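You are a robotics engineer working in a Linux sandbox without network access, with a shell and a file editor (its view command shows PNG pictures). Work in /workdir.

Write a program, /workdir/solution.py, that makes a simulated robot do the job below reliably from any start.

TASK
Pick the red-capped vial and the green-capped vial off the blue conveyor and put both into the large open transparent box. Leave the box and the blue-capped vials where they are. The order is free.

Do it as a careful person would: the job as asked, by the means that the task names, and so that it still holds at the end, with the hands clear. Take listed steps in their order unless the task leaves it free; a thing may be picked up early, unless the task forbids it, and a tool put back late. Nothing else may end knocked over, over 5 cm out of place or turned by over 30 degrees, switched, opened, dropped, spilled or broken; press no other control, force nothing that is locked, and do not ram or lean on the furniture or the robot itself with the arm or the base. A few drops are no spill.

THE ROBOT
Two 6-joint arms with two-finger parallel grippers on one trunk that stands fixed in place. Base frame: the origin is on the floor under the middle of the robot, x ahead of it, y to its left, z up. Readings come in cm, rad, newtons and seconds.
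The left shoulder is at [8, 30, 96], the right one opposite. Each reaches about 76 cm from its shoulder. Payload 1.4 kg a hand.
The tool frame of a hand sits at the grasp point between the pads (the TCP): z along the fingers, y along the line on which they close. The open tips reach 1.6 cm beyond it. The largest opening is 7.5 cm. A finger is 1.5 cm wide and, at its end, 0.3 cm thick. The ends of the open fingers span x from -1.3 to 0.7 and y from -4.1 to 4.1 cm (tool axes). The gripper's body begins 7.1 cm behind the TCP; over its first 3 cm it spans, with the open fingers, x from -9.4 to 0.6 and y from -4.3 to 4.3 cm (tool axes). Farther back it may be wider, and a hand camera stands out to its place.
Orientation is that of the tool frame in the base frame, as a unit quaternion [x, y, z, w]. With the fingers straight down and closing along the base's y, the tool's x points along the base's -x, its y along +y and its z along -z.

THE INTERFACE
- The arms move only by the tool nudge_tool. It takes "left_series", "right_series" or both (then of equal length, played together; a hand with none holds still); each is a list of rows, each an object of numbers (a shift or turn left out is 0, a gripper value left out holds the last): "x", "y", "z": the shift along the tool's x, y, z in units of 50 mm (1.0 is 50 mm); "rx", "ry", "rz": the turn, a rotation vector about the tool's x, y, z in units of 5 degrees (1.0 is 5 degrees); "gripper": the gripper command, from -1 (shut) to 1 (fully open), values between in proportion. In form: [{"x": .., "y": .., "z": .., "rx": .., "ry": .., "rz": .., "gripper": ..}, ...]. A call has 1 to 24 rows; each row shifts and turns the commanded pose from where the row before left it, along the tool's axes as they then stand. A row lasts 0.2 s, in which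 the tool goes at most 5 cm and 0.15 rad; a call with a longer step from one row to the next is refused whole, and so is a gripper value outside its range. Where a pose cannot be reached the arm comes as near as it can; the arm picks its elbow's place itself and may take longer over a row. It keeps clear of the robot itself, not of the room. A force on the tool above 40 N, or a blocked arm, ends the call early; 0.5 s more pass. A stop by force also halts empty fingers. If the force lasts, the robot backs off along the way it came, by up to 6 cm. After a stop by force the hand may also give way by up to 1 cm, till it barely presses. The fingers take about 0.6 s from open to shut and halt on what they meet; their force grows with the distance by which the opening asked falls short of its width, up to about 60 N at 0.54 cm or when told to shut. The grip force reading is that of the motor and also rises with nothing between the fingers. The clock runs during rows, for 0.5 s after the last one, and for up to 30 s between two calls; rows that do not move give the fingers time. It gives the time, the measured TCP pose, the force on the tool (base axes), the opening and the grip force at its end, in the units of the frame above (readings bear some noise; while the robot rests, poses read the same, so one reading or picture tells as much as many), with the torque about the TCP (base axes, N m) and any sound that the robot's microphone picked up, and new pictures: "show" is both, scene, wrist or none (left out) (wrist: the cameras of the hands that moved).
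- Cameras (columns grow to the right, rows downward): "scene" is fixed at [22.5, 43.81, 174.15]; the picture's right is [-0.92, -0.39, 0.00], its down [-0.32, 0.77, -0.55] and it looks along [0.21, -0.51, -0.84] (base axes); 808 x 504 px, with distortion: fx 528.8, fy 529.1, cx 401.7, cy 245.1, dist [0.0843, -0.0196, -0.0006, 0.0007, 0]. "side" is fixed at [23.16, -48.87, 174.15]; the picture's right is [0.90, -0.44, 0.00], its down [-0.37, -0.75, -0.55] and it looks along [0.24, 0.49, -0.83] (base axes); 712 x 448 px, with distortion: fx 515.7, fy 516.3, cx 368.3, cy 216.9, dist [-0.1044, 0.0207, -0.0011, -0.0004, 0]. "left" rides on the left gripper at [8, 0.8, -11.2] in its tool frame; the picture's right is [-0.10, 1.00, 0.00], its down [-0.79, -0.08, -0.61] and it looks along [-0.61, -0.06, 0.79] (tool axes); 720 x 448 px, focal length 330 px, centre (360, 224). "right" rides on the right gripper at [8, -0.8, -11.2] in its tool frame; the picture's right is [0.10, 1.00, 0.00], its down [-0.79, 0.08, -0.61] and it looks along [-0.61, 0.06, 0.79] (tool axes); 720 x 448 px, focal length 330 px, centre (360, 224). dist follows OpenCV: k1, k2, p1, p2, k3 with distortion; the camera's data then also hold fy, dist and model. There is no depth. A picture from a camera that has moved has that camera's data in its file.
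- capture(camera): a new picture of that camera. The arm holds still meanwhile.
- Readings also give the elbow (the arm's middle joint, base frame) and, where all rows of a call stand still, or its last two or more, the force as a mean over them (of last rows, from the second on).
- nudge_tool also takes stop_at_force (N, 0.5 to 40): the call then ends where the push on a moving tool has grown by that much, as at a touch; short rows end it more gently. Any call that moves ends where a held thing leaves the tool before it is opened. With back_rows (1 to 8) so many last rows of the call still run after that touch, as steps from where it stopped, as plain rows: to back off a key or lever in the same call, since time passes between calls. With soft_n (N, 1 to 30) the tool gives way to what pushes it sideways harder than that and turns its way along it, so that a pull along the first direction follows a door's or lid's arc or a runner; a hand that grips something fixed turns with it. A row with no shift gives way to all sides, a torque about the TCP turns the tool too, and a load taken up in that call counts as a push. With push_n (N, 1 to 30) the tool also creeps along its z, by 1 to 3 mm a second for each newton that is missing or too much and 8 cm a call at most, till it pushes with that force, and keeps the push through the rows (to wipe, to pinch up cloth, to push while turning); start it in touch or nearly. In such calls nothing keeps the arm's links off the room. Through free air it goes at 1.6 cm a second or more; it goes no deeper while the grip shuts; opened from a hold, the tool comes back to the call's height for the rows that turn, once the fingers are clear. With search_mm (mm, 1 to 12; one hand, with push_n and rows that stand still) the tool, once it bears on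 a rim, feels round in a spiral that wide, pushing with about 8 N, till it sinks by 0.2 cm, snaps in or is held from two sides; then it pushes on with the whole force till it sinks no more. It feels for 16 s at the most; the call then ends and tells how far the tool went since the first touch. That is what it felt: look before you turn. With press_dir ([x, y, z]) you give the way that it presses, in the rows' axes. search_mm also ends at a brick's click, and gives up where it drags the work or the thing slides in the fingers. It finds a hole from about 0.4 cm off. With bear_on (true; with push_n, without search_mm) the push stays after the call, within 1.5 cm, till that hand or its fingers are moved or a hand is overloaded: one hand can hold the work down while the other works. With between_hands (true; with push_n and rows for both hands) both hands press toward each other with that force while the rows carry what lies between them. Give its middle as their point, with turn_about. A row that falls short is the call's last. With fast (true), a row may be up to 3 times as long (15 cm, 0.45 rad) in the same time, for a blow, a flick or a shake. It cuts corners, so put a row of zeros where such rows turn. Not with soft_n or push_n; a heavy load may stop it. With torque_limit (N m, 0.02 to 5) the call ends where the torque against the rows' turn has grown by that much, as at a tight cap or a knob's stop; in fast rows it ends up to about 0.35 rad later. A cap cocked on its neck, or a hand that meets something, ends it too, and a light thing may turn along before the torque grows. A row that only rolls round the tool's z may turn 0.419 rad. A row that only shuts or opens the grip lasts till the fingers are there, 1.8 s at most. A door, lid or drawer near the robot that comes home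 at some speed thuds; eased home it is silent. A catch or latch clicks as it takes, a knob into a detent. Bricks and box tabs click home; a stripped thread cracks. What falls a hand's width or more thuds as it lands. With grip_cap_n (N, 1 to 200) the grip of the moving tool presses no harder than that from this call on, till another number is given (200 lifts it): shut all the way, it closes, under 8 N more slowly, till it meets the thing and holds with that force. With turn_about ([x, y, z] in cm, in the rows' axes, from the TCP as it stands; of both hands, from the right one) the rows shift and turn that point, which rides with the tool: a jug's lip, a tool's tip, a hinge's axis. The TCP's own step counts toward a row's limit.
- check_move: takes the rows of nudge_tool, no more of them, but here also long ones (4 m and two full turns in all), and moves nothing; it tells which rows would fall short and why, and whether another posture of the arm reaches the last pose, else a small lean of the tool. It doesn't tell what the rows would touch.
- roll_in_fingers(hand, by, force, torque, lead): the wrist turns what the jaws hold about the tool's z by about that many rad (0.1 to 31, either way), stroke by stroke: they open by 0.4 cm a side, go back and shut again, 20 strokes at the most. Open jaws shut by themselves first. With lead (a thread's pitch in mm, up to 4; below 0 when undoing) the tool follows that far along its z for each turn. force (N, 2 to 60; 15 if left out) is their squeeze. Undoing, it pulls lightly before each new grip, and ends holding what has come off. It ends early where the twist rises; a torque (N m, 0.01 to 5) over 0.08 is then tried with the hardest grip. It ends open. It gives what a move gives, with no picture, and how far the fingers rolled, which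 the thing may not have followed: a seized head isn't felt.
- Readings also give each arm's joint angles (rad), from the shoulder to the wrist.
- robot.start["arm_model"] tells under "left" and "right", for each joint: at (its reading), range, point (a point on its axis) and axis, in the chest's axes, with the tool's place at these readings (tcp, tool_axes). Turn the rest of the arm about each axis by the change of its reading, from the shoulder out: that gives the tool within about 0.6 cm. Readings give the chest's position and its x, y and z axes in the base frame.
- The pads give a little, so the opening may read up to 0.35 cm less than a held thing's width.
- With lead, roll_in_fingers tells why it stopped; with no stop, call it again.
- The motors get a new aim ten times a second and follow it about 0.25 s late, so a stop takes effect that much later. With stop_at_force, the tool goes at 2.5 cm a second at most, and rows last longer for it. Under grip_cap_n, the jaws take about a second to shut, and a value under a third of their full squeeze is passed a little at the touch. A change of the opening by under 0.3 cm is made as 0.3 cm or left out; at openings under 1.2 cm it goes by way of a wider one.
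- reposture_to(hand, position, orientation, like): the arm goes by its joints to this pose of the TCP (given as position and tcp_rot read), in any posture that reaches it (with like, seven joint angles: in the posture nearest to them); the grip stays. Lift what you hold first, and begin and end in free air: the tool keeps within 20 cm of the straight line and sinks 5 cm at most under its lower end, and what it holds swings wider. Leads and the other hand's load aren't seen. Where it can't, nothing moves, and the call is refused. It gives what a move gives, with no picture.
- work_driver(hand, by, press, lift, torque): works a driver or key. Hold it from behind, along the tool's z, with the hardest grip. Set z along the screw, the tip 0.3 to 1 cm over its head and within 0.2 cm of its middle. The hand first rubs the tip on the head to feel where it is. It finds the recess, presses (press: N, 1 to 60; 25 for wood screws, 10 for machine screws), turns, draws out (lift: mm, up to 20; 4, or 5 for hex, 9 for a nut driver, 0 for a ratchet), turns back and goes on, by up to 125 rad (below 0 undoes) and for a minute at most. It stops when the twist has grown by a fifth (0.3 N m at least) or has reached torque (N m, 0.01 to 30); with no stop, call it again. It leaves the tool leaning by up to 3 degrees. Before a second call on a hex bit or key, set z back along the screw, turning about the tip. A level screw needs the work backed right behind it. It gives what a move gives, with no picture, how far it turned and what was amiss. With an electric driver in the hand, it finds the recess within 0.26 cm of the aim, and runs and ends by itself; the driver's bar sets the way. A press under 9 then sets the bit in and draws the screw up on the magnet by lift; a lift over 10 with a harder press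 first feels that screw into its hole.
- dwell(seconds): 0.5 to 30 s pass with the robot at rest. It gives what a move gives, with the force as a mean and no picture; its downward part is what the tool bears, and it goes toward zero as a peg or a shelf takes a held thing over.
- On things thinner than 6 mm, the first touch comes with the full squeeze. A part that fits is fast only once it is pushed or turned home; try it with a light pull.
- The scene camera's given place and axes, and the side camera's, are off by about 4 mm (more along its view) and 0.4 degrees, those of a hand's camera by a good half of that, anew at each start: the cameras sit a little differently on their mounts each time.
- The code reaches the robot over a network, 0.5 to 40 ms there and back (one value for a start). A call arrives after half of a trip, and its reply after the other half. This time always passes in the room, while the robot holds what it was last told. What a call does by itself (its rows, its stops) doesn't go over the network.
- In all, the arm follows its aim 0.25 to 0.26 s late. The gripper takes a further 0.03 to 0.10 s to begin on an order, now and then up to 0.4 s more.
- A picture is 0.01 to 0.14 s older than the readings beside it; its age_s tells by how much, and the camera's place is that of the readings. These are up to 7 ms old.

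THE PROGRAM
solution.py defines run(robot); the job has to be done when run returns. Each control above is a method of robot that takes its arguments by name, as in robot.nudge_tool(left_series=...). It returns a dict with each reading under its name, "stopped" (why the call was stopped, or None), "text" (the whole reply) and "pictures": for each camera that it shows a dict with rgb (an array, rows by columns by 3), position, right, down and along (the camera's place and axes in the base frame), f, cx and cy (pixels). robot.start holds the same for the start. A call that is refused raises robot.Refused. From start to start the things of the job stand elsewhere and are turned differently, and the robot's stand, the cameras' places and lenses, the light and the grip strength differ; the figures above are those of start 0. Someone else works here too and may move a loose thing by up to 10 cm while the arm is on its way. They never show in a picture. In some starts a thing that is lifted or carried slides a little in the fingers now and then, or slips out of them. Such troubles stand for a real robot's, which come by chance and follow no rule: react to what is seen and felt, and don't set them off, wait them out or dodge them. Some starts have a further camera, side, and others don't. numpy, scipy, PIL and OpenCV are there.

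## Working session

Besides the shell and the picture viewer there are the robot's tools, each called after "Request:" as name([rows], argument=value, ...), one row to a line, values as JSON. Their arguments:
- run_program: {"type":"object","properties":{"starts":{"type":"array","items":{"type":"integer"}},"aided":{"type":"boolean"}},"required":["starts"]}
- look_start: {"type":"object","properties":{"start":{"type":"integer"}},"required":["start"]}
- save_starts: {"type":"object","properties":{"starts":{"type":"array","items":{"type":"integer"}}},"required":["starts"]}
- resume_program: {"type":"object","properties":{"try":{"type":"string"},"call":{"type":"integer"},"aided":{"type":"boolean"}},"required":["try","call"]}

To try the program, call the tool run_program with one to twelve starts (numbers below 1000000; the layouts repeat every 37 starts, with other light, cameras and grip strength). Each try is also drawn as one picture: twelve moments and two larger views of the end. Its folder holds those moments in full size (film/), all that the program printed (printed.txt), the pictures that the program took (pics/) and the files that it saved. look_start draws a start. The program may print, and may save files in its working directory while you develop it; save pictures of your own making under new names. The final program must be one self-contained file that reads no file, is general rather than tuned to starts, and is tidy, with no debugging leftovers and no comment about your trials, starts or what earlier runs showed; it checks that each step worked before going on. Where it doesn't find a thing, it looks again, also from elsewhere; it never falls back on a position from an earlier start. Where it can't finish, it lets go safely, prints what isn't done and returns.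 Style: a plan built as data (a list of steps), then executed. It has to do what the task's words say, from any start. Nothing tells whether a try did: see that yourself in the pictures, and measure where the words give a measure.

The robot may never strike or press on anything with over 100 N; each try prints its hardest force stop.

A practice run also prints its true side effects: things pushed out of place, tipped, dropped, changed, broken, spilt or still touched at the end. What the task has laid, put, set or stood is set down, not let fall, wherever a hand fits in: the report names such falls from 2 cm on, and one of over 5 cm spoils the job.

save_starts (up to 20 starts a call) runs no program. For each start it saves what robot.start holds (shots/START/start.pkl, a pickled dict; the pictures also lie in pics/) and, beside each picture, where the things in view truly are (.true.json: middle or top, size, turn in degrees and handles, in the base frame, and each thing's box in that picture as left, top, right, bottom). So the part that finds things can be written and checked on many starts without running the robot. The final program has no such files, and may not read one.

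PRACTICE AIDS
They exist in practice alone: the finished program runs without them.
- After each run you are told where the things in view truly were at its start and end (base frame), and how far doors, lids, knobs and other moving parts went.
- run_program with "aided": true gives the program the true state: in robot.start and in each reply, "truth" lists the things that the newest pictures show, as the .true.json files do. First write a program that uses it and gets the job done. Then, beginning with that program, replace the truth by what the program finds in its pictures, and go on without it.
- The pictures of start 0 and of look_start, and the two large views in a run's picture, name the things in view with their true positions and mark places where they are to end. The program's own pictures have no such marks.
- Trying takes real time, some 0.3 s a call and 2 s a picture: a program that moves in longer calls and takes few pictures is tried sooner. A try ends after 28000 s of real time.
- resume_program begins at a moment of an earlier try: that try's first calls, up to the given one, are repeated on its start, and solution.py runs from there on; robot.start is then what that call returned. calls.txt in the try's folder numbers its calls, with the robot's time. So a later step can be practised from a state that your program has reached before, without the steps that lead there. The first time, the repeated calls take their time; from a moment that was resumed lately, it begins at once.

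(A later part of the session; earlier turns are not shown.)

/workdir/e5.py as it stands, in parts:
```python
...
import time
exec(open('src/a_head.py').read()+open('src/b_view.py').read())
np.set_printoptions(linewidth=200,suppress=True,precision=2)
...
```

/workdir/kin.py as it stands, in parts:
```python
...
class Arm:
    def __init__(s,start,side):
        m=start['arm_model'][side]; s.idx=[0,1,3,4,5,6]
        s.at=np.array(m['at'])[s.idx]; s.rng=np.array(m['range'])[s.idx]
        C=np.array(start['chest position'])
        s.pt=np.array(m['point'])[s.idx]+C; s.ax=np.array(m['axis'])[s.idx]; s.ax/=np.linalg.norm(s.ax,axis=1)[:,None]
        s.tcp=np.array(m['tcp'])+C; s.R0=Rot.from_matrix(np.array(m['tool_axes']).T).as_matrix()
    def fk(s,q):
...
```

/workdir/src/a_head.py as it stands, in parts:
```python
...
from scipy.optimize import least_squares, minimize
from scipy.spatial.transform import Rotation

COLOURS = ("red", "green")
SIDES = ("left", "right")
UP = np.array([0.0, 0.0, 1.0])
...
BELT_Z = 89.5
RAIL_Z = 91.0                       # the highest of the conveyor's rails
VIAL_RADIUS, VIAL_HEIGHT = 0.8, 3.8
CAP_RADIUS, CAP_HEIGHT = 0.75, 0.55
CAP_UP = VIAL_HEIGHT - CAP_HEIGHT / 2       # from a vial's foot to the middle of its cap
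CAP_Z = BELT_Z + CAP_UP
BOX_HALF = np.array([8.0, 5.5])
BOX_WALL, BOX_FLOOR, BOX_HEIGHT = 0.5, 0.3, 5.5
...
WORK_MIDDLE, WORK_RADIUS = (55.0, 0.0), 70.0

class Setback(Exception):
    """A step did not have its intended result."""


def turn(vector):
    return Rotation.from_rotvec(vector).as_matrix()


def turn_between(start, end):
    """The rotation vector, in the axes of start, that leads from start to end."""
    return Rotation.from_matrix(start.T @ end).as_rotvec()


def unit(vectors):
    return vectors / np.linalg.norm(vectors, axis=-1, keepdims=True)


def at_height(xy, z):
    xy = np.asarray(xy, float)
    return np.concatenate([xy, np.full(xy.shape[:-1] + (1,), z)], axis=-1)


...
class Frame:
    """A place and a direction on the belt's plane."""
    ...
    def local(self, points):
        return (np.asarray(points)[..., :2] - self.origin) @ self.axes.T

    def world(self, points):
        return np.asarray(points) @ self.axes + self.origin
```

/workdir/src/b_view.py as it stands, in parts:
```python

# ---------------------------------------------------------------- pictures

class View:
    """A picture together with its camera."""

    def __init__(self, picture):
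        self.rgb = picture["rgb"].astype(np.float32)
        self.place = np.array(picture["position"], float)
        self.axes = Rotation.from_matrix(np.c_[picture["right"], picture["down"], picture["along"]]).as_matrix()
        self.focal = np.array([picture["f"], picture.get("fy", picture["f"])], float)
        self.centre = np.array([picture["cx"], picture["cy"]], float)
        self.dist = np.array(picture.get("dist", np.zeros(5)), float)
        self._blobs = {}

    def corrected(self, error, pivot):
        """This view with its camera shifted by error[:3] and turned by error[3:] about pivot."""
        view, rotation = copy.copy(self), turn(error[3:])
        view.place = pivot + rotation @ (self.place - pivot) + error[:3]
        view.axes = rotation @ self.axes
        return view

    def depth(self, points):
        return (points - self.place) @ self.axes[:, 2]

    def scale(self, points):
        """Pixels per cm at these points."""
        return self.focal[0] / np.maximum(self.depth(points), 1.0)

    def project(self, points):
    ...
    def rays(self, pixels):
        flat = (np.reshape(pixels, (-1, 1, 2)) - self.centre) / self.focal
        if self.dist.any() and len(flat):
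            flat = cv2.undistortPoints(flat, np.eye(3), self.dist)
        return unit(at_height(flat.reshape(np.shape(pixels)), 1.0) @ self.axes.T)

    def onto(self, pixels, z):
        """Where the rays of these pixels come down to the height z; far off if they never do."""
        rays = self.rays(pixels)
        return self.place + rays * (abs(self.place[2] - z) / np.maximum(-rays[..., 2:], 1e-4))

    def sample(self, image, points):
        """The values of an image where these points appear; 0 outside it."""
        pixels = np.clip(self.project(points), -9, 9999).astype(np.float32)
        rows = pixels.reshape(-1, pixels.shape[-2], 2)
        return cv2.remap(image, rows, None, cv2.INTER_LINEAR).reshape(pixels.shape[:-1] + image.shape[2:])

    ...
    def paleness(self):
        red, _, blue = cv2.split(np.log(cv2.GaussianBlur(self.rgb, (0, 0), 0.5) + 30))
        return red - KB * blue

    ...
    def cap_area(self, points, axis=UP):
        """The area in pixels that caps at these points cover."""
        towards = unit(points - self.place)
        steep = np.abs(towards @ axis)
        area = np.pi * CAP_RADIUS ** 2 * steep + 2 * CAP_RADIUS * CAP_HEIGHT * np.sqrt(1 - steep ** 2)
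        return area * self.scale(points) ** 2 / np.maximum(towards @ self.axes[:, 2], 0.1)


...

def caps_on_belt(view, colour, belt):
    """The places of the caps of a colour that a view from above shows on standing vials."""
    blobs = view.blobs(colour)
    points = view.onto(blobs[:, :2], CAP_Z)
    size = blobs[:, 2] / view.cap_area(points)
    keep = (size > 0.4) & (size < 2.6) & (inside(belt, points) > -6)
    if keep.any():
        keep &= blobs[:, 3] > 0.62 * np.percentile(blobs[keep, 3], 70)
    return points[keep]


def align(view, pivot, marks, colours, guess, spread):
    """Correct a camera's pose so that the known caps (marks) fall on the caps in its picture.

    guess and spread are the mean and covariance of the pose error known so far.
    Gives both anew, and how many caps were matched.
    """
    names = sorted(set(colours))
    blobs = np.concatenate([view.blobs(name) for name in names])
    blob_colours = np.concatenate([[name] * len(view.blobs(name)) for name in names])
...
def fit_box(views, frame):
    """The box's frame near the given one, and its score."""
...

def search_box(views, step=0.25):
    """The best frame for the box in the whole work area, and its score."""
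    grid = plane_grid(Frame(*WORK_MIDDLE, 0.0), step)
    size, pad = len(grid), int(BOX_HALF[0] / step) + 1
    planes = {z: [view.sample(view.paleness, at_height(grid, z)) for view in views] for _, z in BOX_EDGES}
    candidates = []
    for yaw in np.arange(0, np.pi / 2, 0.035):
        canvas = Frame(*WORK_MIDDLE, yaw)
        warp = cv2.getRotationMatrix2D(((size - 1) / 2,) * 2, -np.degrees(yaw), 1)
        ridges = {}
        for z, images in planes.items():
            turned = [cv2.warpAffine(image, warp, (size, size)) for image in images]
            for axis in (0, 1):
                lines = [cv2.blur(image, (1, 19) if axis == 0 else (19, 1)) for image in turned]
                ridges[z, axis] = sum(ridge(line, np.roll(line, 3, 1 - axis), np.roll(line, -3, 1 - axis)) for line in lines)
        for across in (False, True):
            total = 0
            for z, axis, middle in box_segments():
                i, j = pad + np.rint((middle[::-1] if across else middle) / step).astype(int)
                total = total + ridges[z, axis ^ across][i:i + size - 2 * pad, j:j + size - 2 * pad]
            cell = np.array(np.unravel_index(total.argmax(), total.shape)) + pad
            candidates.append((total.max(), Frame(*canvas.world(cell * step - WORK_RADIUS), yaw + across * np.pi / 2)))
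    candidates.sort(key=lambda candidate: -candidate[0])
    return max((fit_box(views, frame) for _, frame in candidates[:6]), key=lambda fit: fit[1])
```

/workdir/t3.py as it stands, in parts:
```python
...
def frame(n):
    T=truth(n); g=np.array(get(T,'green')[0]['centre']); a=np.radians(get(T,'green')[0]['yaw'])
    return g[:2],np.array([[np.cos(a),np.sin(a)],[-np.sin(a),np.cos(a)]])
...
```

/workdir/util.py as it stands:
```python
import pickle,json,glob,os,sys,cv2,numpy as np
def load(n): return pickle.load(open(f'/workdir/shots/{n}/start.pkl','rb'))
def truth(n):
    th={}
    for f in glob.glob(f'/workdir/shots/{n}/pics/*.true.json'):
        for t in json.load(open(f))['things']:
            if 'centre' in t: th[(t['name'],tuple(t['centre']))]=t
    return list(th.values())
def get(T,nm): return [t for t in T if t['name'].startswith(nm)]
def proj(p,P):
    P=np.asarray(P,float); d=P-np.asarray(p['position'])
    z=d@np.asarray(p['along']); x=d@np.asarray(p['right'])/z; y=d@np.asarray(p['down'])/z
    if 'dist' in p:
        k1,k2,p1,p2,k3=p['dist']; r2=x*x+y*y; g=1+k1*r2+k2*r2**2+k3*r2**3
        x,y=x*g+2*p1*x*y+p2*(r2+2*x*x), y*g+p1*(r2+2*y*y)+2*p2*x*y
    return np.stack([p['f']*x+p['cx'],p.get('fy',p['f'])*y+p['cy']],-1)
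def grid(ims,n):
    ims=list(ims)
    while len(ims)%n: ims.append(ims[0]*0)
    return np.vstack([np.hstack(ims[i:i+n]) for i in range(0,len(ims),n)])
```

```bash
cd /workdir; python3 - <<'E'
s=open('src/b_view.py').read()
s=s.replace("red - KB * blue","red - 0.5 * blue").replace("/ KS)","/ 0.08)")
a=s.index('def caps_on_belt'); b=s.index('def align')
s=s[:a]+'''def amid_belt(view, points):
    """The share of belt colour on the belt's plane around each point."""
    angles = np.linspace(0, 2 * np.pi, 24, endpoint=False)
    rings = np.concatenate([radius * np.c_[np.cos(angles), np.sin(angles)] for radius in (2.0, 4.0, 6.0)])
    return np.mean(view.sample(view.blueness, at_height(points[:, None, :2] + rings, BELT_Z)) > 0.25, axis=1)


def standing_caps(view, colour):
    """The places of the caps of a colour that a view from above shows on standing vials."""
    blobs = view.blobs(colour)
    points = view.onto(blobs[:, :2], CAP_Z)
    size = blobs[:, 2] / view.cap_area(points)
    keep = (size > 0.4) & (size < 2.6) & (np.linalg.norm(points[:, :2] - WORK_MIDDLE, axis=1) < WORK_RADIUS)
    if keep.any():
        keep[keep] = amid_belt(view, points[keep]) > 0.1
    if keep.any():
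        keep &= blobs[:, 3] > 0.66 * np.percentile(blobs[keep, 3], 70)
    return points[keep]


def cap_outline(view, blob):
    """Pixels on the edge of a cap: where the colour changes most on spokes from its middle."""
    red, green, blue = cv2.split(view.rgb)
    chroma = cv2.GaussianBlur(np.dstack([red - green, green - blue]), (0, 0), 0.6)
    angles = np.linspace(0, 2 * np.pi, 48, endpoint=False)
    spokes = np.c_[np.cos(angles), np.sin(angles)]
    radii = np.arange(0, 1.3 * np.sqrt(blob[2]) + 4, 0.25)
    pixels = (blob[:2] + spokes[:, None] * radii[:, None]).astype(np.float32)
    values = cv2.remap(chroma, pixels, None, cv2.INTER_LINEAR, borderMode=cv2.BORDER_REPLICATE)
    own = np.median(values[:, radii < 0.25 * np.sqrt(blob[2])], axis=(0, 1))
    alike = unit(values + 1e-3) @ unit(own) > 0.8
    alike &= np.linalg.norm(values, axis=2) > 0.3 * np.linalg.norm(own)
    rough = radii[np.argmin(alike | (radii < 0.2 * np.sqrt(blob[2])), axis=1)]
    change = np.linalg.norm(ndimage.gaussian_filter1d(values, 3, axis=1, order=1), axis=2)
    edge = np.argmax(change * (np.abs(radii - rough[:, None]) < 2.5), axis=1)
    return blob[:2] + spokes * radii[edge, None]


def fit_cap(view, blob, axis):
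    """A cap's middle from its outline in a close view, and by how many cm the outline misfits."""
    outline = cap_outline(view, blob)
    across = np.linalg.svd(axis[None])[2][1:]
    angles = np.linspace(0, 2 * np.pi, 32, endpoint=False)
    circle = CAP_RADIUS * np.c_[np.cos(angles), np.sin(angles)] @ across
    rims = np.vstack([circle + axis * CAP_HEIGHT / 2, circle - axis * CAP_HEIGHT / 2])
    normals = np.array([np.cos(angles), np.sin(angles)])

    def misfit(middle):
        limits = (view.project(middle + rims) @ normals).max(axis=0)
        return (outline @ normals - limits).max(axis=1)

    ray = view.rays(blob[:2])
    start = view.place + ray * 20 * np.sqrt(view.cap_area(view.place + 20 * ray, axis) / blob[2])
    fit = least_squares(misfit, start, loss="cauchy", f_scale=0.7)
    return fit.x, np.mean(np.abs(fit.fun)) / view.scale(fit.x)


'''+s[b:]
s=s.replace("def search_box(views, step=0.25):\n    \"\"\"The best frame for the box in the whole work area, and its score.\"\"\"","def search_box(views, possible, step=0.25):\n    \"\"\"The best possible frame for the box in the whole work area, and its score.\"\"\"")
s=s.replace('''    return max((fit_box(views, frame) for _, frame in candidates[:6]), key=lambda fit: fit[1])''','''    frames = [frame for _, frame in candidates if possible(frame)][:6]
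    return max((fit_box(views, frame) for frame in frames), key=lambda fit: fit[1], default=(None, 0.0))''')
s=s.replace('''    def __init__(self, picture):
''','''    def __init__(self, picture, close=False):
        self.close = close
''').replace('"""A picture together with its camera."""','"""A picture together with its camera; close if that is on a hand."""')
open('src/b_view.py','w').write(s)
E
cat > src/c_world.py <<'E'

# ---------------------------------------------------------------- the map

@dataclass(frozen=True)
class Vial:
    """The middle of a vial's cap, and the direction from its foot to its cap."""
    cap: np.ndarray
    axis: np.ndarray

    @property
    def foot(self):
        return self.cap - CAP_UP * self.axis

    @property
    def middle(self):
        return self.foot + VIAL_HEIGHT / 2 * self.axis

    @property
    def standing(self):
        return self.axis[2] > 0.7

    def distance(self, points):
        offset = points - self.middle
        along = offset @ self.axis
        radial = np.sqrt(np.maximum(np.sum(offset ** 2, axis=-1) - along ** 2, 0))
        return outside(radial - VIAL_RADIUS, np.abs(along) - VIAL_HEIGHT / 2)


def outside(one, other):
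    """The distance from a solid, given the distances from it in two directions at right angles."""
    return np.hypot(np.maximum(one, 0), np.maximum(other, 0)) + np.minimum(np.maximum(one, other), 0)


def outside_box(box, points):
    """How far the points lie outside the box's footprint."""
    return outside(*np.moveaxis(np.abs(box.local(points)) - BOX_HALF, -1, 0))


class World:
    """What is known of the things on the belt, in the scene camera's measure."""

    def __init__(self):
        self.blues = np.zeros((0, 3))
        self.vials = {}
        self.box = None

    def marks(self):
        """The caps by which a camera can find its pose, and their colours."""
        standing = {colour: vial for colour, vial in self.vials.items() if vial.standing}
        return (np.vstack([self.blues] + [vial.cap for vial in standing.values()]),
                ["blue"] * len(self.blues) + list(standing))

    def in_box(self, colour):
        return (self.box is not None and colour in self.vials
                and outside_box(self.box, self.vials[colour].middle) < -BOX_WALL)

    def ground(self, points):
        """The height of what a thing at these points would rest on."""
        return BELT_Z + (BOX_FLOOR * (outside_box(self.box, points) < 0) if self.box else 0.0)

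    def clearance(self, points, without=None):
        """The distance of the points from the box's walls and from all vials but one."""
        wall = np.abs(outside_box(self.box, points) + BOX_WALL / 2) - BOX_WALL / 2
        gap = outside(wall, points[..., 2] - BELT_Z - BOX_HEIGHT)
        low = points[..., 2] < BELT_Z + VIAL_HEIGHT + 2.5
        if len(self.blues):
            aside = cKDTree(self.blues[:, :2]).query(points[low][:, :2])[0]
            gap[low] = np.minimum(gap[low], outside(aside - VIAL_RADIUS - 0.2, points[low][:, 2] - BELT_Z - VIAL_HEIGHT - 0.2))
        for colour, vial in self.vials.items():
            if colour != without:
                gap[low] = np.minimum(gap[low], vial.distance(points[low]))
        return gap

    def note_blues(self, view):
        """Add the blue vials of a view from above that are not on the map yet."""
        others = [point for colour in COLOURS for point in standing_caps(view, colour)]
        for point in standing_caps(view, "blue"):
            known = np.vstack([self.blues] + others)
            if np.linalg.norm(known - point, axis=1).min(initial=9) > 1.3:
                self.blues = np.vstack([self.blues, point])

    def note_box(self, views):
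        """Follow the box; tells whether it showed clearly."""
        needed = 0.5 + 0.1 * len(views)
        box, score = fit_box(views, self.box) if self.box else (None, 0.0)
        if score < needed:
            found, found_score = search_box(views, self.has_room)
            if found_score > score + 0.15:
                box, score = found, found_score
        if score >= needed:
            self.box = box
        return score >= needed

    def has_room(self, box):
        return outside_box(box, self.blues).min(initial=9) > -0.3

    def note_vial(self, colour, views):
        """Follow a vial; gives the views that showed it."""
        known = self.vials.get(colour)
        places = [] if known is None else [(known.cap, known.standing, 0.3)]
        for view in views:
            for blob in view.blobs(colour):
                for standing, height in ((True, CAP_UP), (False, VIAL_RADIUS)):
                    place = place_along_ray(view, blob, BELT_Z + height)
                    if place is not None and amid_belt(views[0], place[None])[0] + amid_belt(view, place[None])[0] > 0.1:
                        places.append((place, standing, 0.15 * standing))
        best, best_score = None, 0.5
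        for place, standing, bonus in places:
            sightings = [sighting for view in views if (sighting := cap_sighting(view, colour, place))]
            score = bonus + sum(weight for _, _, weight in sightings)
            if sightings and score > best_score:
                best, best_score = (place, standing, sightings), score
        if best is None:
            return []
        place, standing, sightings = best
        place = at_height(place[:2], self.ground(place) + (CAP_UP if standing else VIAL_RADIUS))
        axis = UP if standing else lying_axis([view for view, _, _ in sightings], place)
        self.vials[colour] = Vial(triangulate(place, axis, sightings), axis)
        return [view for view, _, _ in sightings]


def place_along_ray(view, blob, z):
    """Where a cap at the height z would have to be to show as this blob; None if nowhere in the work area."""
    ray = view.rays(blob[:2])
    by_size = view.place + ray * 20 * np.sqrt(view.cap_area(view.place + 20 * ray) / blob[2])
    place = view.onto(blob[:2], z) if ray[2] < -0.25 else at_height(by_size[:2], z)
    fits = 0.35 < blob[2] / view.cap_area(place) < 2.2
    return place if fits and np.linalg.norm(place[:2] - WORK_MIDDLE) < WORK_RADIUS - 15 else None


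def cap_sighting(view, colour, place):
    """(view, blob, weight) for the blob that shows a cap at this place, or None."""
    blobs = view.blobs(colour)
    if not len(blobs) or view.depth(place) < 4:
        return None
    gaps = np.linalg.norm(blobs[:, :2] - view.project(place), axis=1) / view.scale(place)
    sizes = np.log(blobs[:, 2] / view.cap_area(place) / 0.9)
    weights = np.exp(-0.5 * (gaps / 0.6) ** 2 - 0.5 * (sizes / 0.6) ** 2) * np.minimum(blobs[:, 3] / 0.2, 1)
    best = weights.argmax()
    return (view, blobs[best], weights[best] * (2 if view.close else 1)) if weights[best] > 0.2 else None


def triangulate(place, axis, sightings):
    """The cap's middle that agrees best with its sightings and with the height it rests at."""
    information = np.diag(1 / np.array([1.0, 1.0, 0.12]) ** 2)
    total = information @ place
    for view, blob, _ in sightings:
        ray = view.rays(blob[:2])
        point, across, along = view.place + ray * np.linalg.norm(place - view.place), 0.2, 50.0
        if view.close:
            middle, misfit = fit_cap(view, blob, axis)
            if misfit < 0.06 and np.linalg.norm(middle - place) < 1.5:
                point, across, along = middle, 0.04, 0.025 * view.depth(middle)
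        weight = np.eye(3) / across ** 2 + np.outer(ray, ray) * (1 / along ** 2 - 1 / across ** 2)
        information, total = information + weight, total + weight @ point
    return np.linalg.solve(information, total)


def lying_axis(views, cap):
    """The direction of a lying vial: its body is a streak without belt colour that leads to its cap."""
    angles = np.arange(0, 2 * np.pi, 0.1)
    axes = at_height(np.c_[np.cos(angles), np.sin(angles)], 0.0)
    body = cap - axes[:, None] * np.linspace(0.8, 3.3, 12)[:, None]
    aside = np.cross(UP, axes)[:, None]
    score = 0
    for view in views:
        inner, one, other = (np.mean([view.sample(view.blueness, body + aside * offset).mean(axis=1) for offset in offsets], axis=0)
                             for offsets in ((-0.5, 0, 0.5), (1.4, 1.9), (-1.4, -1.9)))
        score = score + (2 if view.close else 1) * (0.5 * (one + other) - inner)
    return axes[np.argmax(ndimage.gaussian_filter1d(score, 1.5, mode="wrap"))]

E
cat > src/d_arm.py <<'E'

# ---------------------------------------------------------------- the arms

def hand_axes(heading, tilt, lean=0.0):
    """Tool axes with the fingers tilted from straight down towards a heading, then leant sideways."""
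    angles = np.stack(np.broadcast_arrays(heading, lean, np.pi - tilt), axis=-1)
    return Rotation.from_euler("ZXY", angles).as_matrix()


def hand_points(side, opening):
    """Points on the parts of a hand that come near the work, in tool axes: (fingers, camera with stalk)."""
    fingers = [(0.6, y, -6.4) for y in np.linspace(-5, 5, 9)]
    for z in np.linspace(1.55, -6.4, 11):
        back = np.interp(z, [-6.4, -4.5, -2.0, 0.0, 1.55], [-7.5, -4.8, -2.6, -1.35, -0.7])
        thick = np.interp(z, [-5.3, -1.4, 1.55], [2.4, 0.62, 0.3])
        fingers += [(x, sign * (opening / 2 + y), z) for x in np.linspace(back, 0.7, 3)
                    for y in (0, thick) for sign in (1, -1)]
    middle = np.array([8.7, 0.87 if side == "left" else -0.87, -12.15])
    cube = np.array(list(itertools.product((-1.15, 0, 1.15), repeat=3))) @ turn([0, -0.657, 0]).T
    stalk = np.linspace(middle, [-1.0, 0, -13.0], 9)
    camera = np.vstack([middle + cube] + [stalk + [0, y, 0.65] for y in (-0.6, 0.6)])
    return np.array(fingers), camera


def carried(points, places, axes):
    """Points given in tool axes, for a tool at each of these poses."""
    return points @ np.swapaxes(axes, -1, -2) + places[..., None, :]


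class Reach:
    """Which poses an arm can take, from the lengths and ranges in its model."""

    def __init__(self, start, side):
        model = start["arm_model"][side]
        points = np.array(model["point"]) + start["chest position"]
        pivot, shoulder, elbow, wrist, swing, roll = points[[0, 1, 3, 4, 5, 6]]
        tcp, tool = np.array(model["tcp"]) + start["chest position"], np.array(model["tool_axes"]).T
        knuckle = roll + tool[:, 2] * ((swing - roll) @ tool[:, 2])
        self.pivot = pivot[:2]
        self.shoulder = np.array([np.linalg.norm(shoulder[:2] - pivot[:2]), shoulder[2]])
        self.knuckle = tool.T @ (knuckle - tcp)
        self.upper, self.fore, self.palm = np.linalg.norm([elbow - shoulder, wrist - elbow, knuckle - wrist], axis=1)
        bend = np.arccos(unit(wrist - elbow) @ unit(knuckle - wrist))
        self.most_bend = bend + model["range"][4][1] - model["at"][4]

    def heading(self, point):
        return np.arctan2(*(point[:2] - self.pivot)[::-1])

    def slack(self, places, axes):
        """About how many cm these poses are inside the arm's limits."""
        knuckle, fingers = places + axes @ self.knuckle, axes[..., 2]
        offset = knuckle[..., :2] - self.pivot
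        pointing = np.stack([np.sum(fingers[..., :2] * unit(offset), axis=-1), fingers[..., 2]], axis=-1)
        wrist = np.stack([np.linalg.norm(offset, axis=-1), knuckle[..., 2]], axis=-1) - self.palm * unit(pointing) - self.shoulder
        span = np.linalg.norm(wrist, axis=-1)
        forearm = np.arctan2(wrist[..., 0], wrist[..., 1]) + np.arccos(
            np.clip((self.fore ** 2 + span ** 2 - self.upper ** 2) / (2 * self.fore * span), -1, 1))
        bend = np.arctan2(pointing[..., 0], pointing[..., 1]) % (2 * np.pi) - forearm
        return np.min([self.upper + self.fore - span, 10 * (self.most_bend - bend),
                       10 * (np.linalg.norm(pointing, axis=-1) - 0.3)], axis=0)


class Hand:
    """One arm. Its poses are true ones: the readings, put right by what its camera has seen."""

    def __init__(self, robot, side):
        self.robot, self.side, self.reply = robot, side, robot.start
        self.reach = Reach(robot.start, side)
        self.shift, self.twist = np.zeros(3), np.eye(3)
        self.doubt = np.diag([0.7] * 3 + [0.07] * 3) ** 2
        self.home = self.read()[0]

    def read(self):
        return (np.array(self.reply[f"{self.side}_position"]),
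                Rotation.from_quat(self.reply[f"{self.side}_tcp_rot"]).as_matrix())

    def pose(self):
        place, axes = self.read()
        return place + self.shift, axes @ self.twist

    @property
    def width(self):
        return self.reply[f"{self.side}_width"]

    def slack(self, places, axes):
        return self.reach.slack(places - self.shift, axes @ self.twist.T)

    def within_reach(self, place, axes, slack=LEAST_SLACK):
        """These axes, tilted further just as far as the place needs."""
        tilted = axes @ turn(np.outer(np.arange(0, 0.9, 0.005), [0, -1, 0]))
        slacks = self.slack(place, tilted)
        return tilted[np.argmax(slacks >= min(slack, slacks.max()))]

    def play(self, rows, **options):
        for first in range(0, len(rows), 24):
            self.reply = self.robot.nudge_tool(**{f"{self.side}_series": rows[first:first + 24]}, **options)
            if self.reply["stopped"]:
                raise Setback(f"the {self.side} hand was stopped: {self.reply['stopped']}")

    def follow(self, poses, step, **options):
        """Shift and turn the hand's aim as these poses lead from one to the next."""
        rows = []
        for (start, start_axes), (end, end_axes) in zip(poses, poses[1:]):
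            rotation = self.twist @ turn_between(start_axes, end_axes)
            count = int(max(np.linalg.norm(end - start) / step, np.linalg.norm(rotation) / 0.08)) + 1
            for index in range(count):
                axes = start_axes @ self.twist.T @ turn(rotation * index / count)
                values = np.r_[axes.T @ (end - start) / 5, np.degrees(rotation) / 5] / count
                rows.append(dict(zip(("x", "y", "z", "rx", "ry", "rz"), values.tolist())))
        self.play(rows, **options)

    def move(self, place, axes, step=2.5, **options):
        """Go to a pose in a straight line, tilting where the reach asks for it."""
        start, start_axes = self.pose()
        rotation = turn_between(start_axes, axes)
        count = int(max(np.linalg.norm(place - start) / step, np.linalg.norm(rotation) / 0.08)) + 1
        poses = [(start, start_axes)]
        for share in np.arange(1, count + 1) / count:
            point = start + share * (place - start)
            poses.append((point, self.within_reach(point, start_axes @ turn(share * rotation), 0.8 * LEAST_SLACK)))
        growth = min(np.linalg.norm(place - start) + 20 * np.linalg.norm(rotation), 30)
        self.doubt = self.doubt + np.diag([0.04 + 0.008 * growth] * 3 + [0.003 + 0.0008 * growth] * 3) ** 2
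        self.follow(poses, step, **options)

    def settle(self, place, axes, within=0.12):
        """Work off what the soft joints leave of a move, without pressing on against a hindrance."""
        axes = self.within_reach(place, axes, 0.8 * LEAST_SLACK)
        pushed = np.zeros(3)
        for _ in range(8):
            now, now_axes = self.pose()
            gap = place - now
            if np.linalg.norm(gap) < within and np.linalg.norm(turn_between(now_axes, axes)) < 0.025:
                break
            if np.linalg.norm(pushed + gap) > 1.6:
                break
            self.follow([(now, now_axes), (place, axes)], 0.5)
            pushed += gap - (self.pose()[0] - now)
        return np.linalg.norm(place - self.pose()[0])

    def open_to(self, opening):
        self.play([{"gripper": 2 * opening / FULL_OPENING - 1}] + [{"x": 0.0}])

    def shut(self):
        self.play([{"gripper": -1.0}] + [{"x": 0.0}] * 3, grip_cap_n=GRIP_FORCE)

    def look(self, world):
        """The hand camera's view, its pose put right by the caps on the map."""
        self.play([{"x": 0.0}], show="wrist")
        view = View(self.reply["pictures"][self.side], close=True)
        place, axes = self.read()
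        error = np.r_[self.shift, axes @ Rotation.from_matrix(self.twist).as_rotvec()]
        error, self.doubt, _ = align(view, place, *world.marks(), error, self.doubt)
        self.shift, self.twist = error[:3], turn(axes.T @ error[3:])
        return view.corrected(error, place)

E
cat > src/e_plan.py <<'E'

# ---------------------------------------------------------------- choosing grips and places

@dataclass(frozen=True)
class Stance:
    """A pose of a hand at the work, with the opening of its fingers and the room left round it."""
    place: np.ndarray
    axes: np.ndarray
    opening: float
    room: float
    cost: float


def crowding(room):
    """The cost of leaving so many cm between the hand and something else."""
    return 8 * np.maximum(1.1 - room, 0) ** 2 + 30 * np.maximum(0.2 - room, 0)


def rate(world, hand, places, axes, opening, colour):
    """The room that these poses leave, and their cost for lack of room and of reach."""
    fingers, camera = (carried(points, places, axes) for points in hand_points(hand.side, opening))
    room = np.minimum(world.clearance(fingers, colour).min(axis=1), world.clearance(camera, colour).min(axis=1) - 0.2)
    lowest = camera[..., 2].min(axis=1)
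    cost = crowding(room) + 2 * np.maximum(RAIL_Z + 0.8 - lowest, 0) ** 2 + 20 * np.maximum(BELT_Z + 0.6 - lowest, 0)
    return room, cost + 0.5 * np.maximum(2 - hand.slack(places, axes), 0) ** 2


def best_for_each_tilt(stances):
    best = {}
    for tilt, stance in stances:
        if tilt not in best or stance.cost < best[tilt].cost:
            best[tilt] = stance
    return best


def choices(*values):
    return (array.ravel() for array in np.meshgrid(*values, indexing="ij"))


def grips(world, hand, colour):
    """The best way to take a vial, for each tilt of the fingers."""
    vial = world.vials[colour]
    swerve, tilt, lean, lift = choices(np.radians(np.arange(-75, 76, 7.5)), TILTS,
                                       np.radians([0, -10, 10, -20, 20]), [0, 0.35, 0.7])
    axes = hand_axes(hand.reach.heading(vial.cap) + swerve, tilt, lean)
    places = grip_places(world, hand, vial, axes) + np.outer(lift, UP)
    cost = 0.5 * swerve ** 2 + 12 * lean ** 2 + 3 * lift
    keep = hand.slack(places, axes) > LEAST_SLACK
    places, axes, tilt, cost = places[keep], axes[keep], tilt[keep], cost[keep]
    stances = []
    for opening in (2.3, 2.9, 3.8) if keep.any() else ():
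        room, total = rate(world, hand, places, axes, opening, colour)
        play = vial.distance(carried(hand_points(hand.side, opening)[0], places, axes)).min(axis=1)
        total += cost + crowding(play + 0.25)
        stances += [(t, Stance(*row)) for t, *row in zip(tilt, places, axes, itertools.repeat(opening), room, total)]
    return best_for_each_tilt(stances)


def grip_places(world, hand, vial, axes):
    """Where the TCP goes for the pads to meet a vial, with the fingertips just above the rails."""
    tips = carried(hand_points(hand.side, 2.9)[0] - PAD_MIDDLE, np.zeros(3), axes)[..., 2].min(axis=-1)
    height = vial.foot[2] + RAIL_Z - BELT_Z + 0.2 - tips
    return vial.foot + np.multiply.outer(height - vial.foot[2], UP) - axes @ PAD_MIDDLE


def in_tool_axes(vial, place, axes):
    """A vial as it will sit between the pads of a tool at this pose."""
    flat = np.array([1.0, 0.0, 1.0])
    return Vial(axes.T @ (vial.cap - place) * flat, unit(axes.T @ vial.axis * flat))


def resting_places(held, spots, axes):
    """Where the TCP goes for a held vial to come just down to the box's floor at these spots."""
    upright = np.abs((axes @ held.axis)[..., 2])
    height = BELT_Z + BOX_FLOOR + VIAL_HEIGHT / 2 * upright + VIAL_RADIUS * np.sqrt(np.maximum(1 - upright ** 2, 0))
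    return np.concatenate([spots, height[..., None]], axis=-1) - axes @ held.middle


def set_down(world, hand, colour, held):
    """The best way to stand a held vial in the box; None if the arm does not reach."""
    upright_tilt = np.arctan2(-held.axis[0], -held.axis[2])
    u, v, swerve, skew = choices(np.arange(-5.5, 5.6, 1.0), np.arange(-3.0, 3.1, 1.0),
                                 np.radians(np.arange(-60, 61, 12)), np.radians([0, -5, 5, -10, 10]))
    spots = world.box.world(np.c_[u, v])
    axes = hand_axes(hand.reach.heading(world.box.origin) + swerve, upright_tilt + skew)
    places = resting_places(held, spots, axes)
    keep = hand.slack(places, axes) > LEAST_SLACK
    if not keep.any():
        return None
    spots, places, axes, swerve, skew = spots[keep], places[keep], axes[keep], swerve[keep], skew[keep]
    room, cost = rate(world, hand, places, axes, RELEASE_OPENING, colour)
    around = world.clearance(at_height(spots, BELT_Z + 2), colour) - VIAL_RADIUS
    cost += crowding(around - 0.6) + 0.5 * swerve ** 2 + 60 * skew ** 2 - 0.1 * np.minimum(room, 2)
    best = cost.argmin()
    return Stance(places[best], axes[best], RELEASE_OPENING, min(room[best], around[best]), cost[best])


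def transfer(world, hand, colour):
    """The best pair of a grip and a set-down for a vial with this hand; None if there is none."""
    best, best_cost = None, np.inf
    for grip in sorted(grips(world, hand, colour).values(), key=lambda stance: stance.cost):
        if grip.cost - 0.2 >= best_cost - 0.1:
            break
        down = set_down(world, hand, colour, in_tool_axes(world.vials[colour], grip.place, grip.axes))
        if down is not None and grip.cost + down.cost < best_cost:
            best, best_cost = (grip, down), grip.cost + down.cost
    return best

E
cat > e6.py <<'E'
from util import *
import time
exec(''.join(open(f'src/{f}.py').read() for f in ['a_head','b_view','c_world','d_arm','e_plan']))
from t3 import frame
np.set_printoptions(linewidth=200,suppress=True,precision=2)
BL=np.load('blues.npy'); BL=BL[BL[:,0]>5]
class Rb: pass
def desc(h,s):
    R=s.axes; hd=np.arctan2(-R[0,1],R[1,1]); e=Rotation.from_matrix(R).as_euler('ZXY',degrees=True)
    return 'sw%4.0f t%3.0f l%3.0f o%.1f room%5.2f c%5.2f'%(e[0]-np.degrees(h.reach.heading(s.place)),(180-e[2])%360,e[1],s.opening,s.room,s.cost)
for n in [int(a) for a in sys.argv[1:]] or range(37):
    r=Rb(); r.start=load(n); T=truth(n); g,A=frame(n%37); w=World(); w.blues=at_height(BL@A+g,CAP_Z)
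    b=get(T,'transp')[0]; w.box=Frame(*b['centre'][:2],np.radians(b['yaw']))
    for c in COLOURS: w.vials[c]=Vial(at_height(get(T,c)[0]['centre'][:2],CAP_Z),UP)
    t0=time.time(); out=f'{n:2d}'
    for c in ['green','red']:
        opts=[(t[0].cost+t[1].cost,h.side,h,t) for h in [Hand(r,s) for s in SIDES] if (t:=transfer(w,h,c))]
        _,_,h,(gp,dn)=min(opts); out+=f' | {h.side[0]} {desc(h,gp)} > {desc(h,dn)}'
        hv=in_tool_axes(w.vials[c],gp.place,gp.axes); w.vials[c]=Vial(dn.place+dn.axes@hv.cap,UP)
    print(out,'%.0fs'%(time.time()-t0))
E
python3 - <<'E'
s=open('/workdir/src/a_head.py').read()
s=s.replace("from scipy.spatial.transform","from scipy.spatial import cKDTree\nfrom scipy.spatial.transform")
s=s.replace('''

class Setback''','''
# The hands.
FULL_OPENING, RELEASE_OPENING = 7.5, 2.8
PAD_MIDDLE = np.array([-0.1, 0.0, 0.45])    # the point in tool axes that goes on a vial's axis
GRIP_FORCE = 15.0
TILTS = np.radians(np.arange(12, 69, 4))
LEAST_SLACK = 0.8


class Setback''')
open('/workdir/src/a_head.py','w').write(s)
E
python3 e6.py
```

```text
 0 | r sw   0 t 36 l  0 o3.8 room 1.33 c 0.00 > sw   2 t 36 l  0 o2.8 room 2.14 c-0.20 | l sw  -0 t 28 l  0 o3.8 room 1.53 c 0.00 > sw  -1 t 28 l -0 o2.8 room 1.40 c-0.13 7s
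 1 | r sw  38 t 60 l-10 o2.9 room 0.29 c11.02 > sw  -1 t 55 l  0 o2.8 room 1.19 c 0.34 | r sw  -0 t 56 l-10 o3.8 room 2.12 c 0.94 > sw   3 t 56 l  0 o2.8 room 0.92 c 0.41 4s
 2 | r sw  23 t 52 l  0 o3.8 room 1.14 c 0.08 > sw  11 t 52 l  0 o2.8 room 1.53 c-0.13 | r sw   0 t 44 l  0 o3.8 room 1.47 c 0.00 > sw   3 t 44 l  0 o2.8 room 1.34 c-0.13 6s
 3 | r sw  -0 t 52 l  0 o3.8 room 1.25 c 0.00 > sw   1 t 52 l  0 o2.8 room 1.53 c-0.15 | l sw   0 t 44 l  0 o3.8 room 2.92 c 0.00 > sw -13 t 44 l  0 o2.8 room 1.22 c-0.10 5s
 4 | r sw  30 t 52 l  0 o3.8 room 1.18 c 0.14 > sw  10 t 52 l  0 o2.8 room 1.30 c-0.11 | r sw   0 t 36 l  0 o3.8 room 3.35 c 0.00 > sw   2 t 36 l  0 o2.8 room 1.32 c-0.13 5s
 5 | r sw  53 t 48 l  0 o2.9 room 0.73 c 1.81 > sw  10 t 48 l  0 o2.8 room 1.52 c-0.13 | r sw   0 t 28 l  0 o3.8 room 3.99 c 0.00 > sw   2 t 28 l  0 o2.8 room 1.82 c-0.18 9s
 6 | r sw   0 t 52 l  0 o3.8 room 3.04 c 0.00 > sw  11 t 52 l  0 o2.8 room 1.71 c-0.15 | l sw -15 t 32 l  0 o3.8 room 1.22 c 0.03 > sw -12 t 32 l  0 o2.8 room 1.17 c-0.10 7s
 7 | r sw  -0 t 52 l  0 o3.8 room 1.20 c 0.00 > sw  11 t 52 l  0 o2.8 room 1.58 c-0.14 | l sw  -0 t 36 l  0 o3.8 room 1.26 c 0.00 > sw -12 t 36 l  0 o2.8 room 1.17 c 0.12 6s
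 8 | r sw  23 t 52 l  0 o3.8 room 1.14 c 0.08 > sw  12 t 52 l  0 o2.8 room 1.53 c-0.13 | l sw  30 t 44 l  0 o3.8 room 1.18 c 0.14 > sw -13 t 44 l  0 o2.8 room 1.02 c-0.03 5s
 9 | r sw   0 t 52 l  0 o3.8 room 2.72 c 0.00 > sw   1 t 52 l  0 o2.8 room 1.65 c-0.16 | l sw  -0 t 32 l  0 o3.8 room 4.68 c 0.00 > sw  -2 t 32 l  0 o2.8 room 1.47 c-0.15 5s
10 | r sw  23 t 52 l  0 o3.8 room 1.14 c 0.08 > sw  12 t 52 l -0 o2.8 room 1.53 c-0.13 | l sw  -0 t 44 l  0 o3.8 room 4.43 c 0.00 > sw -13 t 44 l  0 o2.8 room 1.02 c-0.03 6s
11 | r sw  15 t 52 l  0 o3.8 room 1.01 c 0.26 > sw  11 t 52 l  0 o2.8 room 1.69 c-0.15 | r sw   0 t 52 l  0 o3.8 room 1.93 c 0.00 > sw   3 t 52 l  0 o2.8 room 1.18 c-0.12 7s
12 | r sw  15 t 44 l  0 o3.8 room 1.30 c 0.03 > sw  11 t 44 l  0 o2.8 room 1.89 c-0.17 | l sw   0 t 48 l  0 o3.8 room 1.15 c 0.00 > sw -11 t 48 l  0 o2.8 room 1.27 c-0.11 8s
13 | r sw  23 t 52 l  0 o3.8 room 1.14 c 0.08 > sw  12 t 52 l  0 o2.8 room 1.53 c-0.13 | r sw  -0 t 36 l  0 o3.8 room 3.50 c 0.00 > sw -14 t 36 l -0 o2.8 room 1.13 c-0.09 9s
14 | r sw  23 t 52 l  0 o3.8 room 1.14 c 0.08 > sw  11 t 52 l  0 o2.8 room 1.53 c-0.13 | r sw   0 t 44 l  0 o3.8 room 3.00 c 0.00 > sw   3 t 44 l  0 o2.8 room 1.33 c-0.13 8s
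15 | r sw -23 t 52 l 20 o3.8 room 0.47 c 6.91 > sw  11 t 52 l  0 o2.8 room 1.01 c-0.02 | l sw -53 t 60 l 10 o3.8 room 0.91 c 5.16 > sw  -0 t 60 l  0 o2.8 room 1.01 c 1.75 3s
16 | r sw  45 t 52 l-10 o3.8 room 0.76 c 1.95 > sw  10 t 52 l  0 o2.8 room 1.67 c-0.14 | r sw   0 t 48 l  0 o3.8 room 3.27 c 0.00 > sw   3 t 48 l  0 o2.8 room 1.37 c-0.14 8s
17 | r sw   0 t 48 l  0 o3.8 room 1.73 c 0.00 > sw  12 t 48 l  0 o2.8 room 1.78 c-0.16 | l sw   0 t 28 l  0 o3.8 room 2.38 c 0.00 > sw  -1 t 28 l  0 o2.8 room 1.12 c-0.11 7s
18 | r sw  15 t 52 l  0 o3.8 room 1.07 c 0.20 > sw  -2 t 52 l  0 o2.8 room 1.33 c-0.09 | l sw  -0 t 52 l  0 o3.8 room 2.08 c 0.00 > sw -12 t 52 l  0 o2.8 room 1.07 c 0.05 6s
19 | r sw  30 t 52 l  0 o2.9 room 1.17 c 0.51 > sw  12 t 52 l  0 o2.8 room 1.31 c-0.11 | r sw   0 t 40 l  0 o3.8 room 7.95 c 0.00 > sw  10 t 40 l  0 o2.8 room 1.12 c-0.09 8s
20 | r sw  38 t 52 l  0 o3.8 room 1.10 c 0.21 > sw  10 t 52 l  0 o2.8 room 1.72 c-0.15 | r sw   0 t 32 l  0 o3.8 room 7.70 c 0.00 > sw   4 t 32 l  0 o2.8 room 1.76 c-0.18 7s
21 | r sw -23 t 48 l 20 o3.8 room 0.40 c 8.93 > sw  -1 t 48 l  0 o2.8 room 1.72 c-0.17 | r sw  -0 t 52 l  0 o3.8 room 5.16 c 0.00 > sw  14 t 52 l  0 o2.8 room 0.96 c 0.41 4s
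22 | l sw   0 t 40 l  0 o3.8 room 1.27 c 0.00 > sw  -2 t 40 l  0 o2.8 room 1.67 c-0.17 | l sw   0 t 24 l  0 o3.8 room 1.23 c 0.00 > sw   1 t 24 l  0 o2.8 room 1.98 c-0.20 4s
23 | r sw  45 t 52 l  0 o2.9 room 1.04 c 1.13 > sw  11 t 52 l  0 o2.8 room 1.53 c-0.13 | l sw  -0 t 36 l  0 o3.8 room 1.77 c 0.00 > sw -12 t 36 l  0 o2.8 room 1.19 c-0.06 7s
24 | r sw  -0 t 48 l  0 o3.8 room 1.79 c 0.00 > sw  10 t 48 l  0 o2.8 room 1.62 c-0.14 | l sw   0 t 40 l  0 o3.8 room 1.82 c 0.00 > sw   0 t 40 l  0 o2.8 room 1.51 c-0.14 7s
25 | r sw  23 t 52 l  0 o3.8 room 1.14 c 0.08 > sw  11 t 52 l  0 o2.8 room 1.53 c-0.13 | l sw   0 t 40 l  0 o3.8 room 1.17 c 0.00 > sw -12 t 40 l  0 o2.8 room 0.91 c 0.29 6s
26 | r sw  -0 t 52 l  0 o3.8 room 1.25 c 0.00 > sw  12 t 52 l  0 o2.8 room 1.24 c-0.10 | l sw   0 t 40 l  0 o3.8 room 1.57 c 0.00 > sw  -0 t 40 l  0 o2.8 room 1.11 c-0.11 5s
27 | r sw  -0 t 36 l  0 o3.8 room 4.71 c 0.00 > sw  -2 t 36 l  0 o2.8 room 2.38 c-0.20 | l sw   0 t 32 l  0 o3.8 room 1.17 c 0.00 > sw  -0 t 32 l  0 o2.8 room 1.54 c-0.15 7s
28 | r sw  30 t 52 l  0 o2.9 room 0.89 c 0.89 > sw  14 t 52 l  0 o2.8 room 1.25 c-0.10 | l sw   0 t 48 l  0 o3.8 room 1.50 c 0.00 > sw  -0 t 48 l  0 o2.8 room 1.33 c-0.12 4s
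29 | r sw  23 t 52 l  0 o3.8 room 1.14 c 0.08 > sw  11 t 52 l  0 o2.8 room 1.53 c-0.13 | r sw  -8 t 48 l  0 o3.8 room 1.48 c 0.01 > sw  15 t 48 l  0 o2.8 room 1.32 c-0.11 5s
30 | r sw  -8 t 52 l 10 o3.8 room 1.00 c 0.66 > sw  11 t 52 l  0 o2.8 room 1.42 c-0.12 | r sw  -0 t 52 l  0 o3.8 room 1.33 c 0.00 > sw  14 t 52 l  0 o2.8 room 1.21 c-0.10 4s
31 | r sw  23 t 52 l  0 o3.8 room 1.14 c 0.08 > sw  12 t 52 l  0 o2.8 room 1.53 c-0.13 | l sw   0 t 44 l  0 o3.8 room 2.21 c 0.00 > sw -13 t 44 l  0 o2.8 room 1.02 c-0.03 5s
32 | r sw  -8 t 52 l 10 o3.8 room 1.00 c 0.65 > sw  11 t 52 l -0 o2.8 room 1.42 c-0.12 | r sw -23 t 52 l  0 o2.9 room 0.63 c 2.09 > sw  14 t 52 l -0 o2.8 room 1.21 c-0.10 4s
33 | r sw  38 t 52 l  0 o2.9 room 1.22 c 0.47 > sw  14 t 52 l  0 o2.8 room 1.50 c-0.13 | l sw   0 t 40 l  0 o3.8 room 4.20 c 0.00 > sw  -1 t 40 l  0 o2.8 room 1.62 c-0.15 7s
34 | r sw   0 t 48 l  0 o3.8 room 2.24 c 0.00 > sw  12 t 48 l  0 o2.8 room 1.76 c-0.15 | l sw  -8 t 28 l  0 o3.8 room 1.05 c 0.03 > sw  -1 t 28 l -0 o2.8 room 1.60 c-0.16 7s
35 | r sw   8 t 52 l  0 o3.8 room 1.43 c 0.02 > sw  10 t 52 l -0 o2.8 room 1.36 c-0.11 | l sw  -0 t 52 l  0 o3.8 room 3.17 c 0.00 > sw  -0 t 52 l  0 o2.8 room 1.07 c-0.10 5s
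36 | r sw  23 t 56 l-10 o3.8 room 0.92 c 1.68 > sw  13 t 56 l  0 o2.8 room 1.32 c-0.03 | r sw   0 t 48 l  0 o3.8 room 3.19 c 0.00 > sw  10 t 48 l  0 o2.8 room 1.19 c-0.09 4s
```

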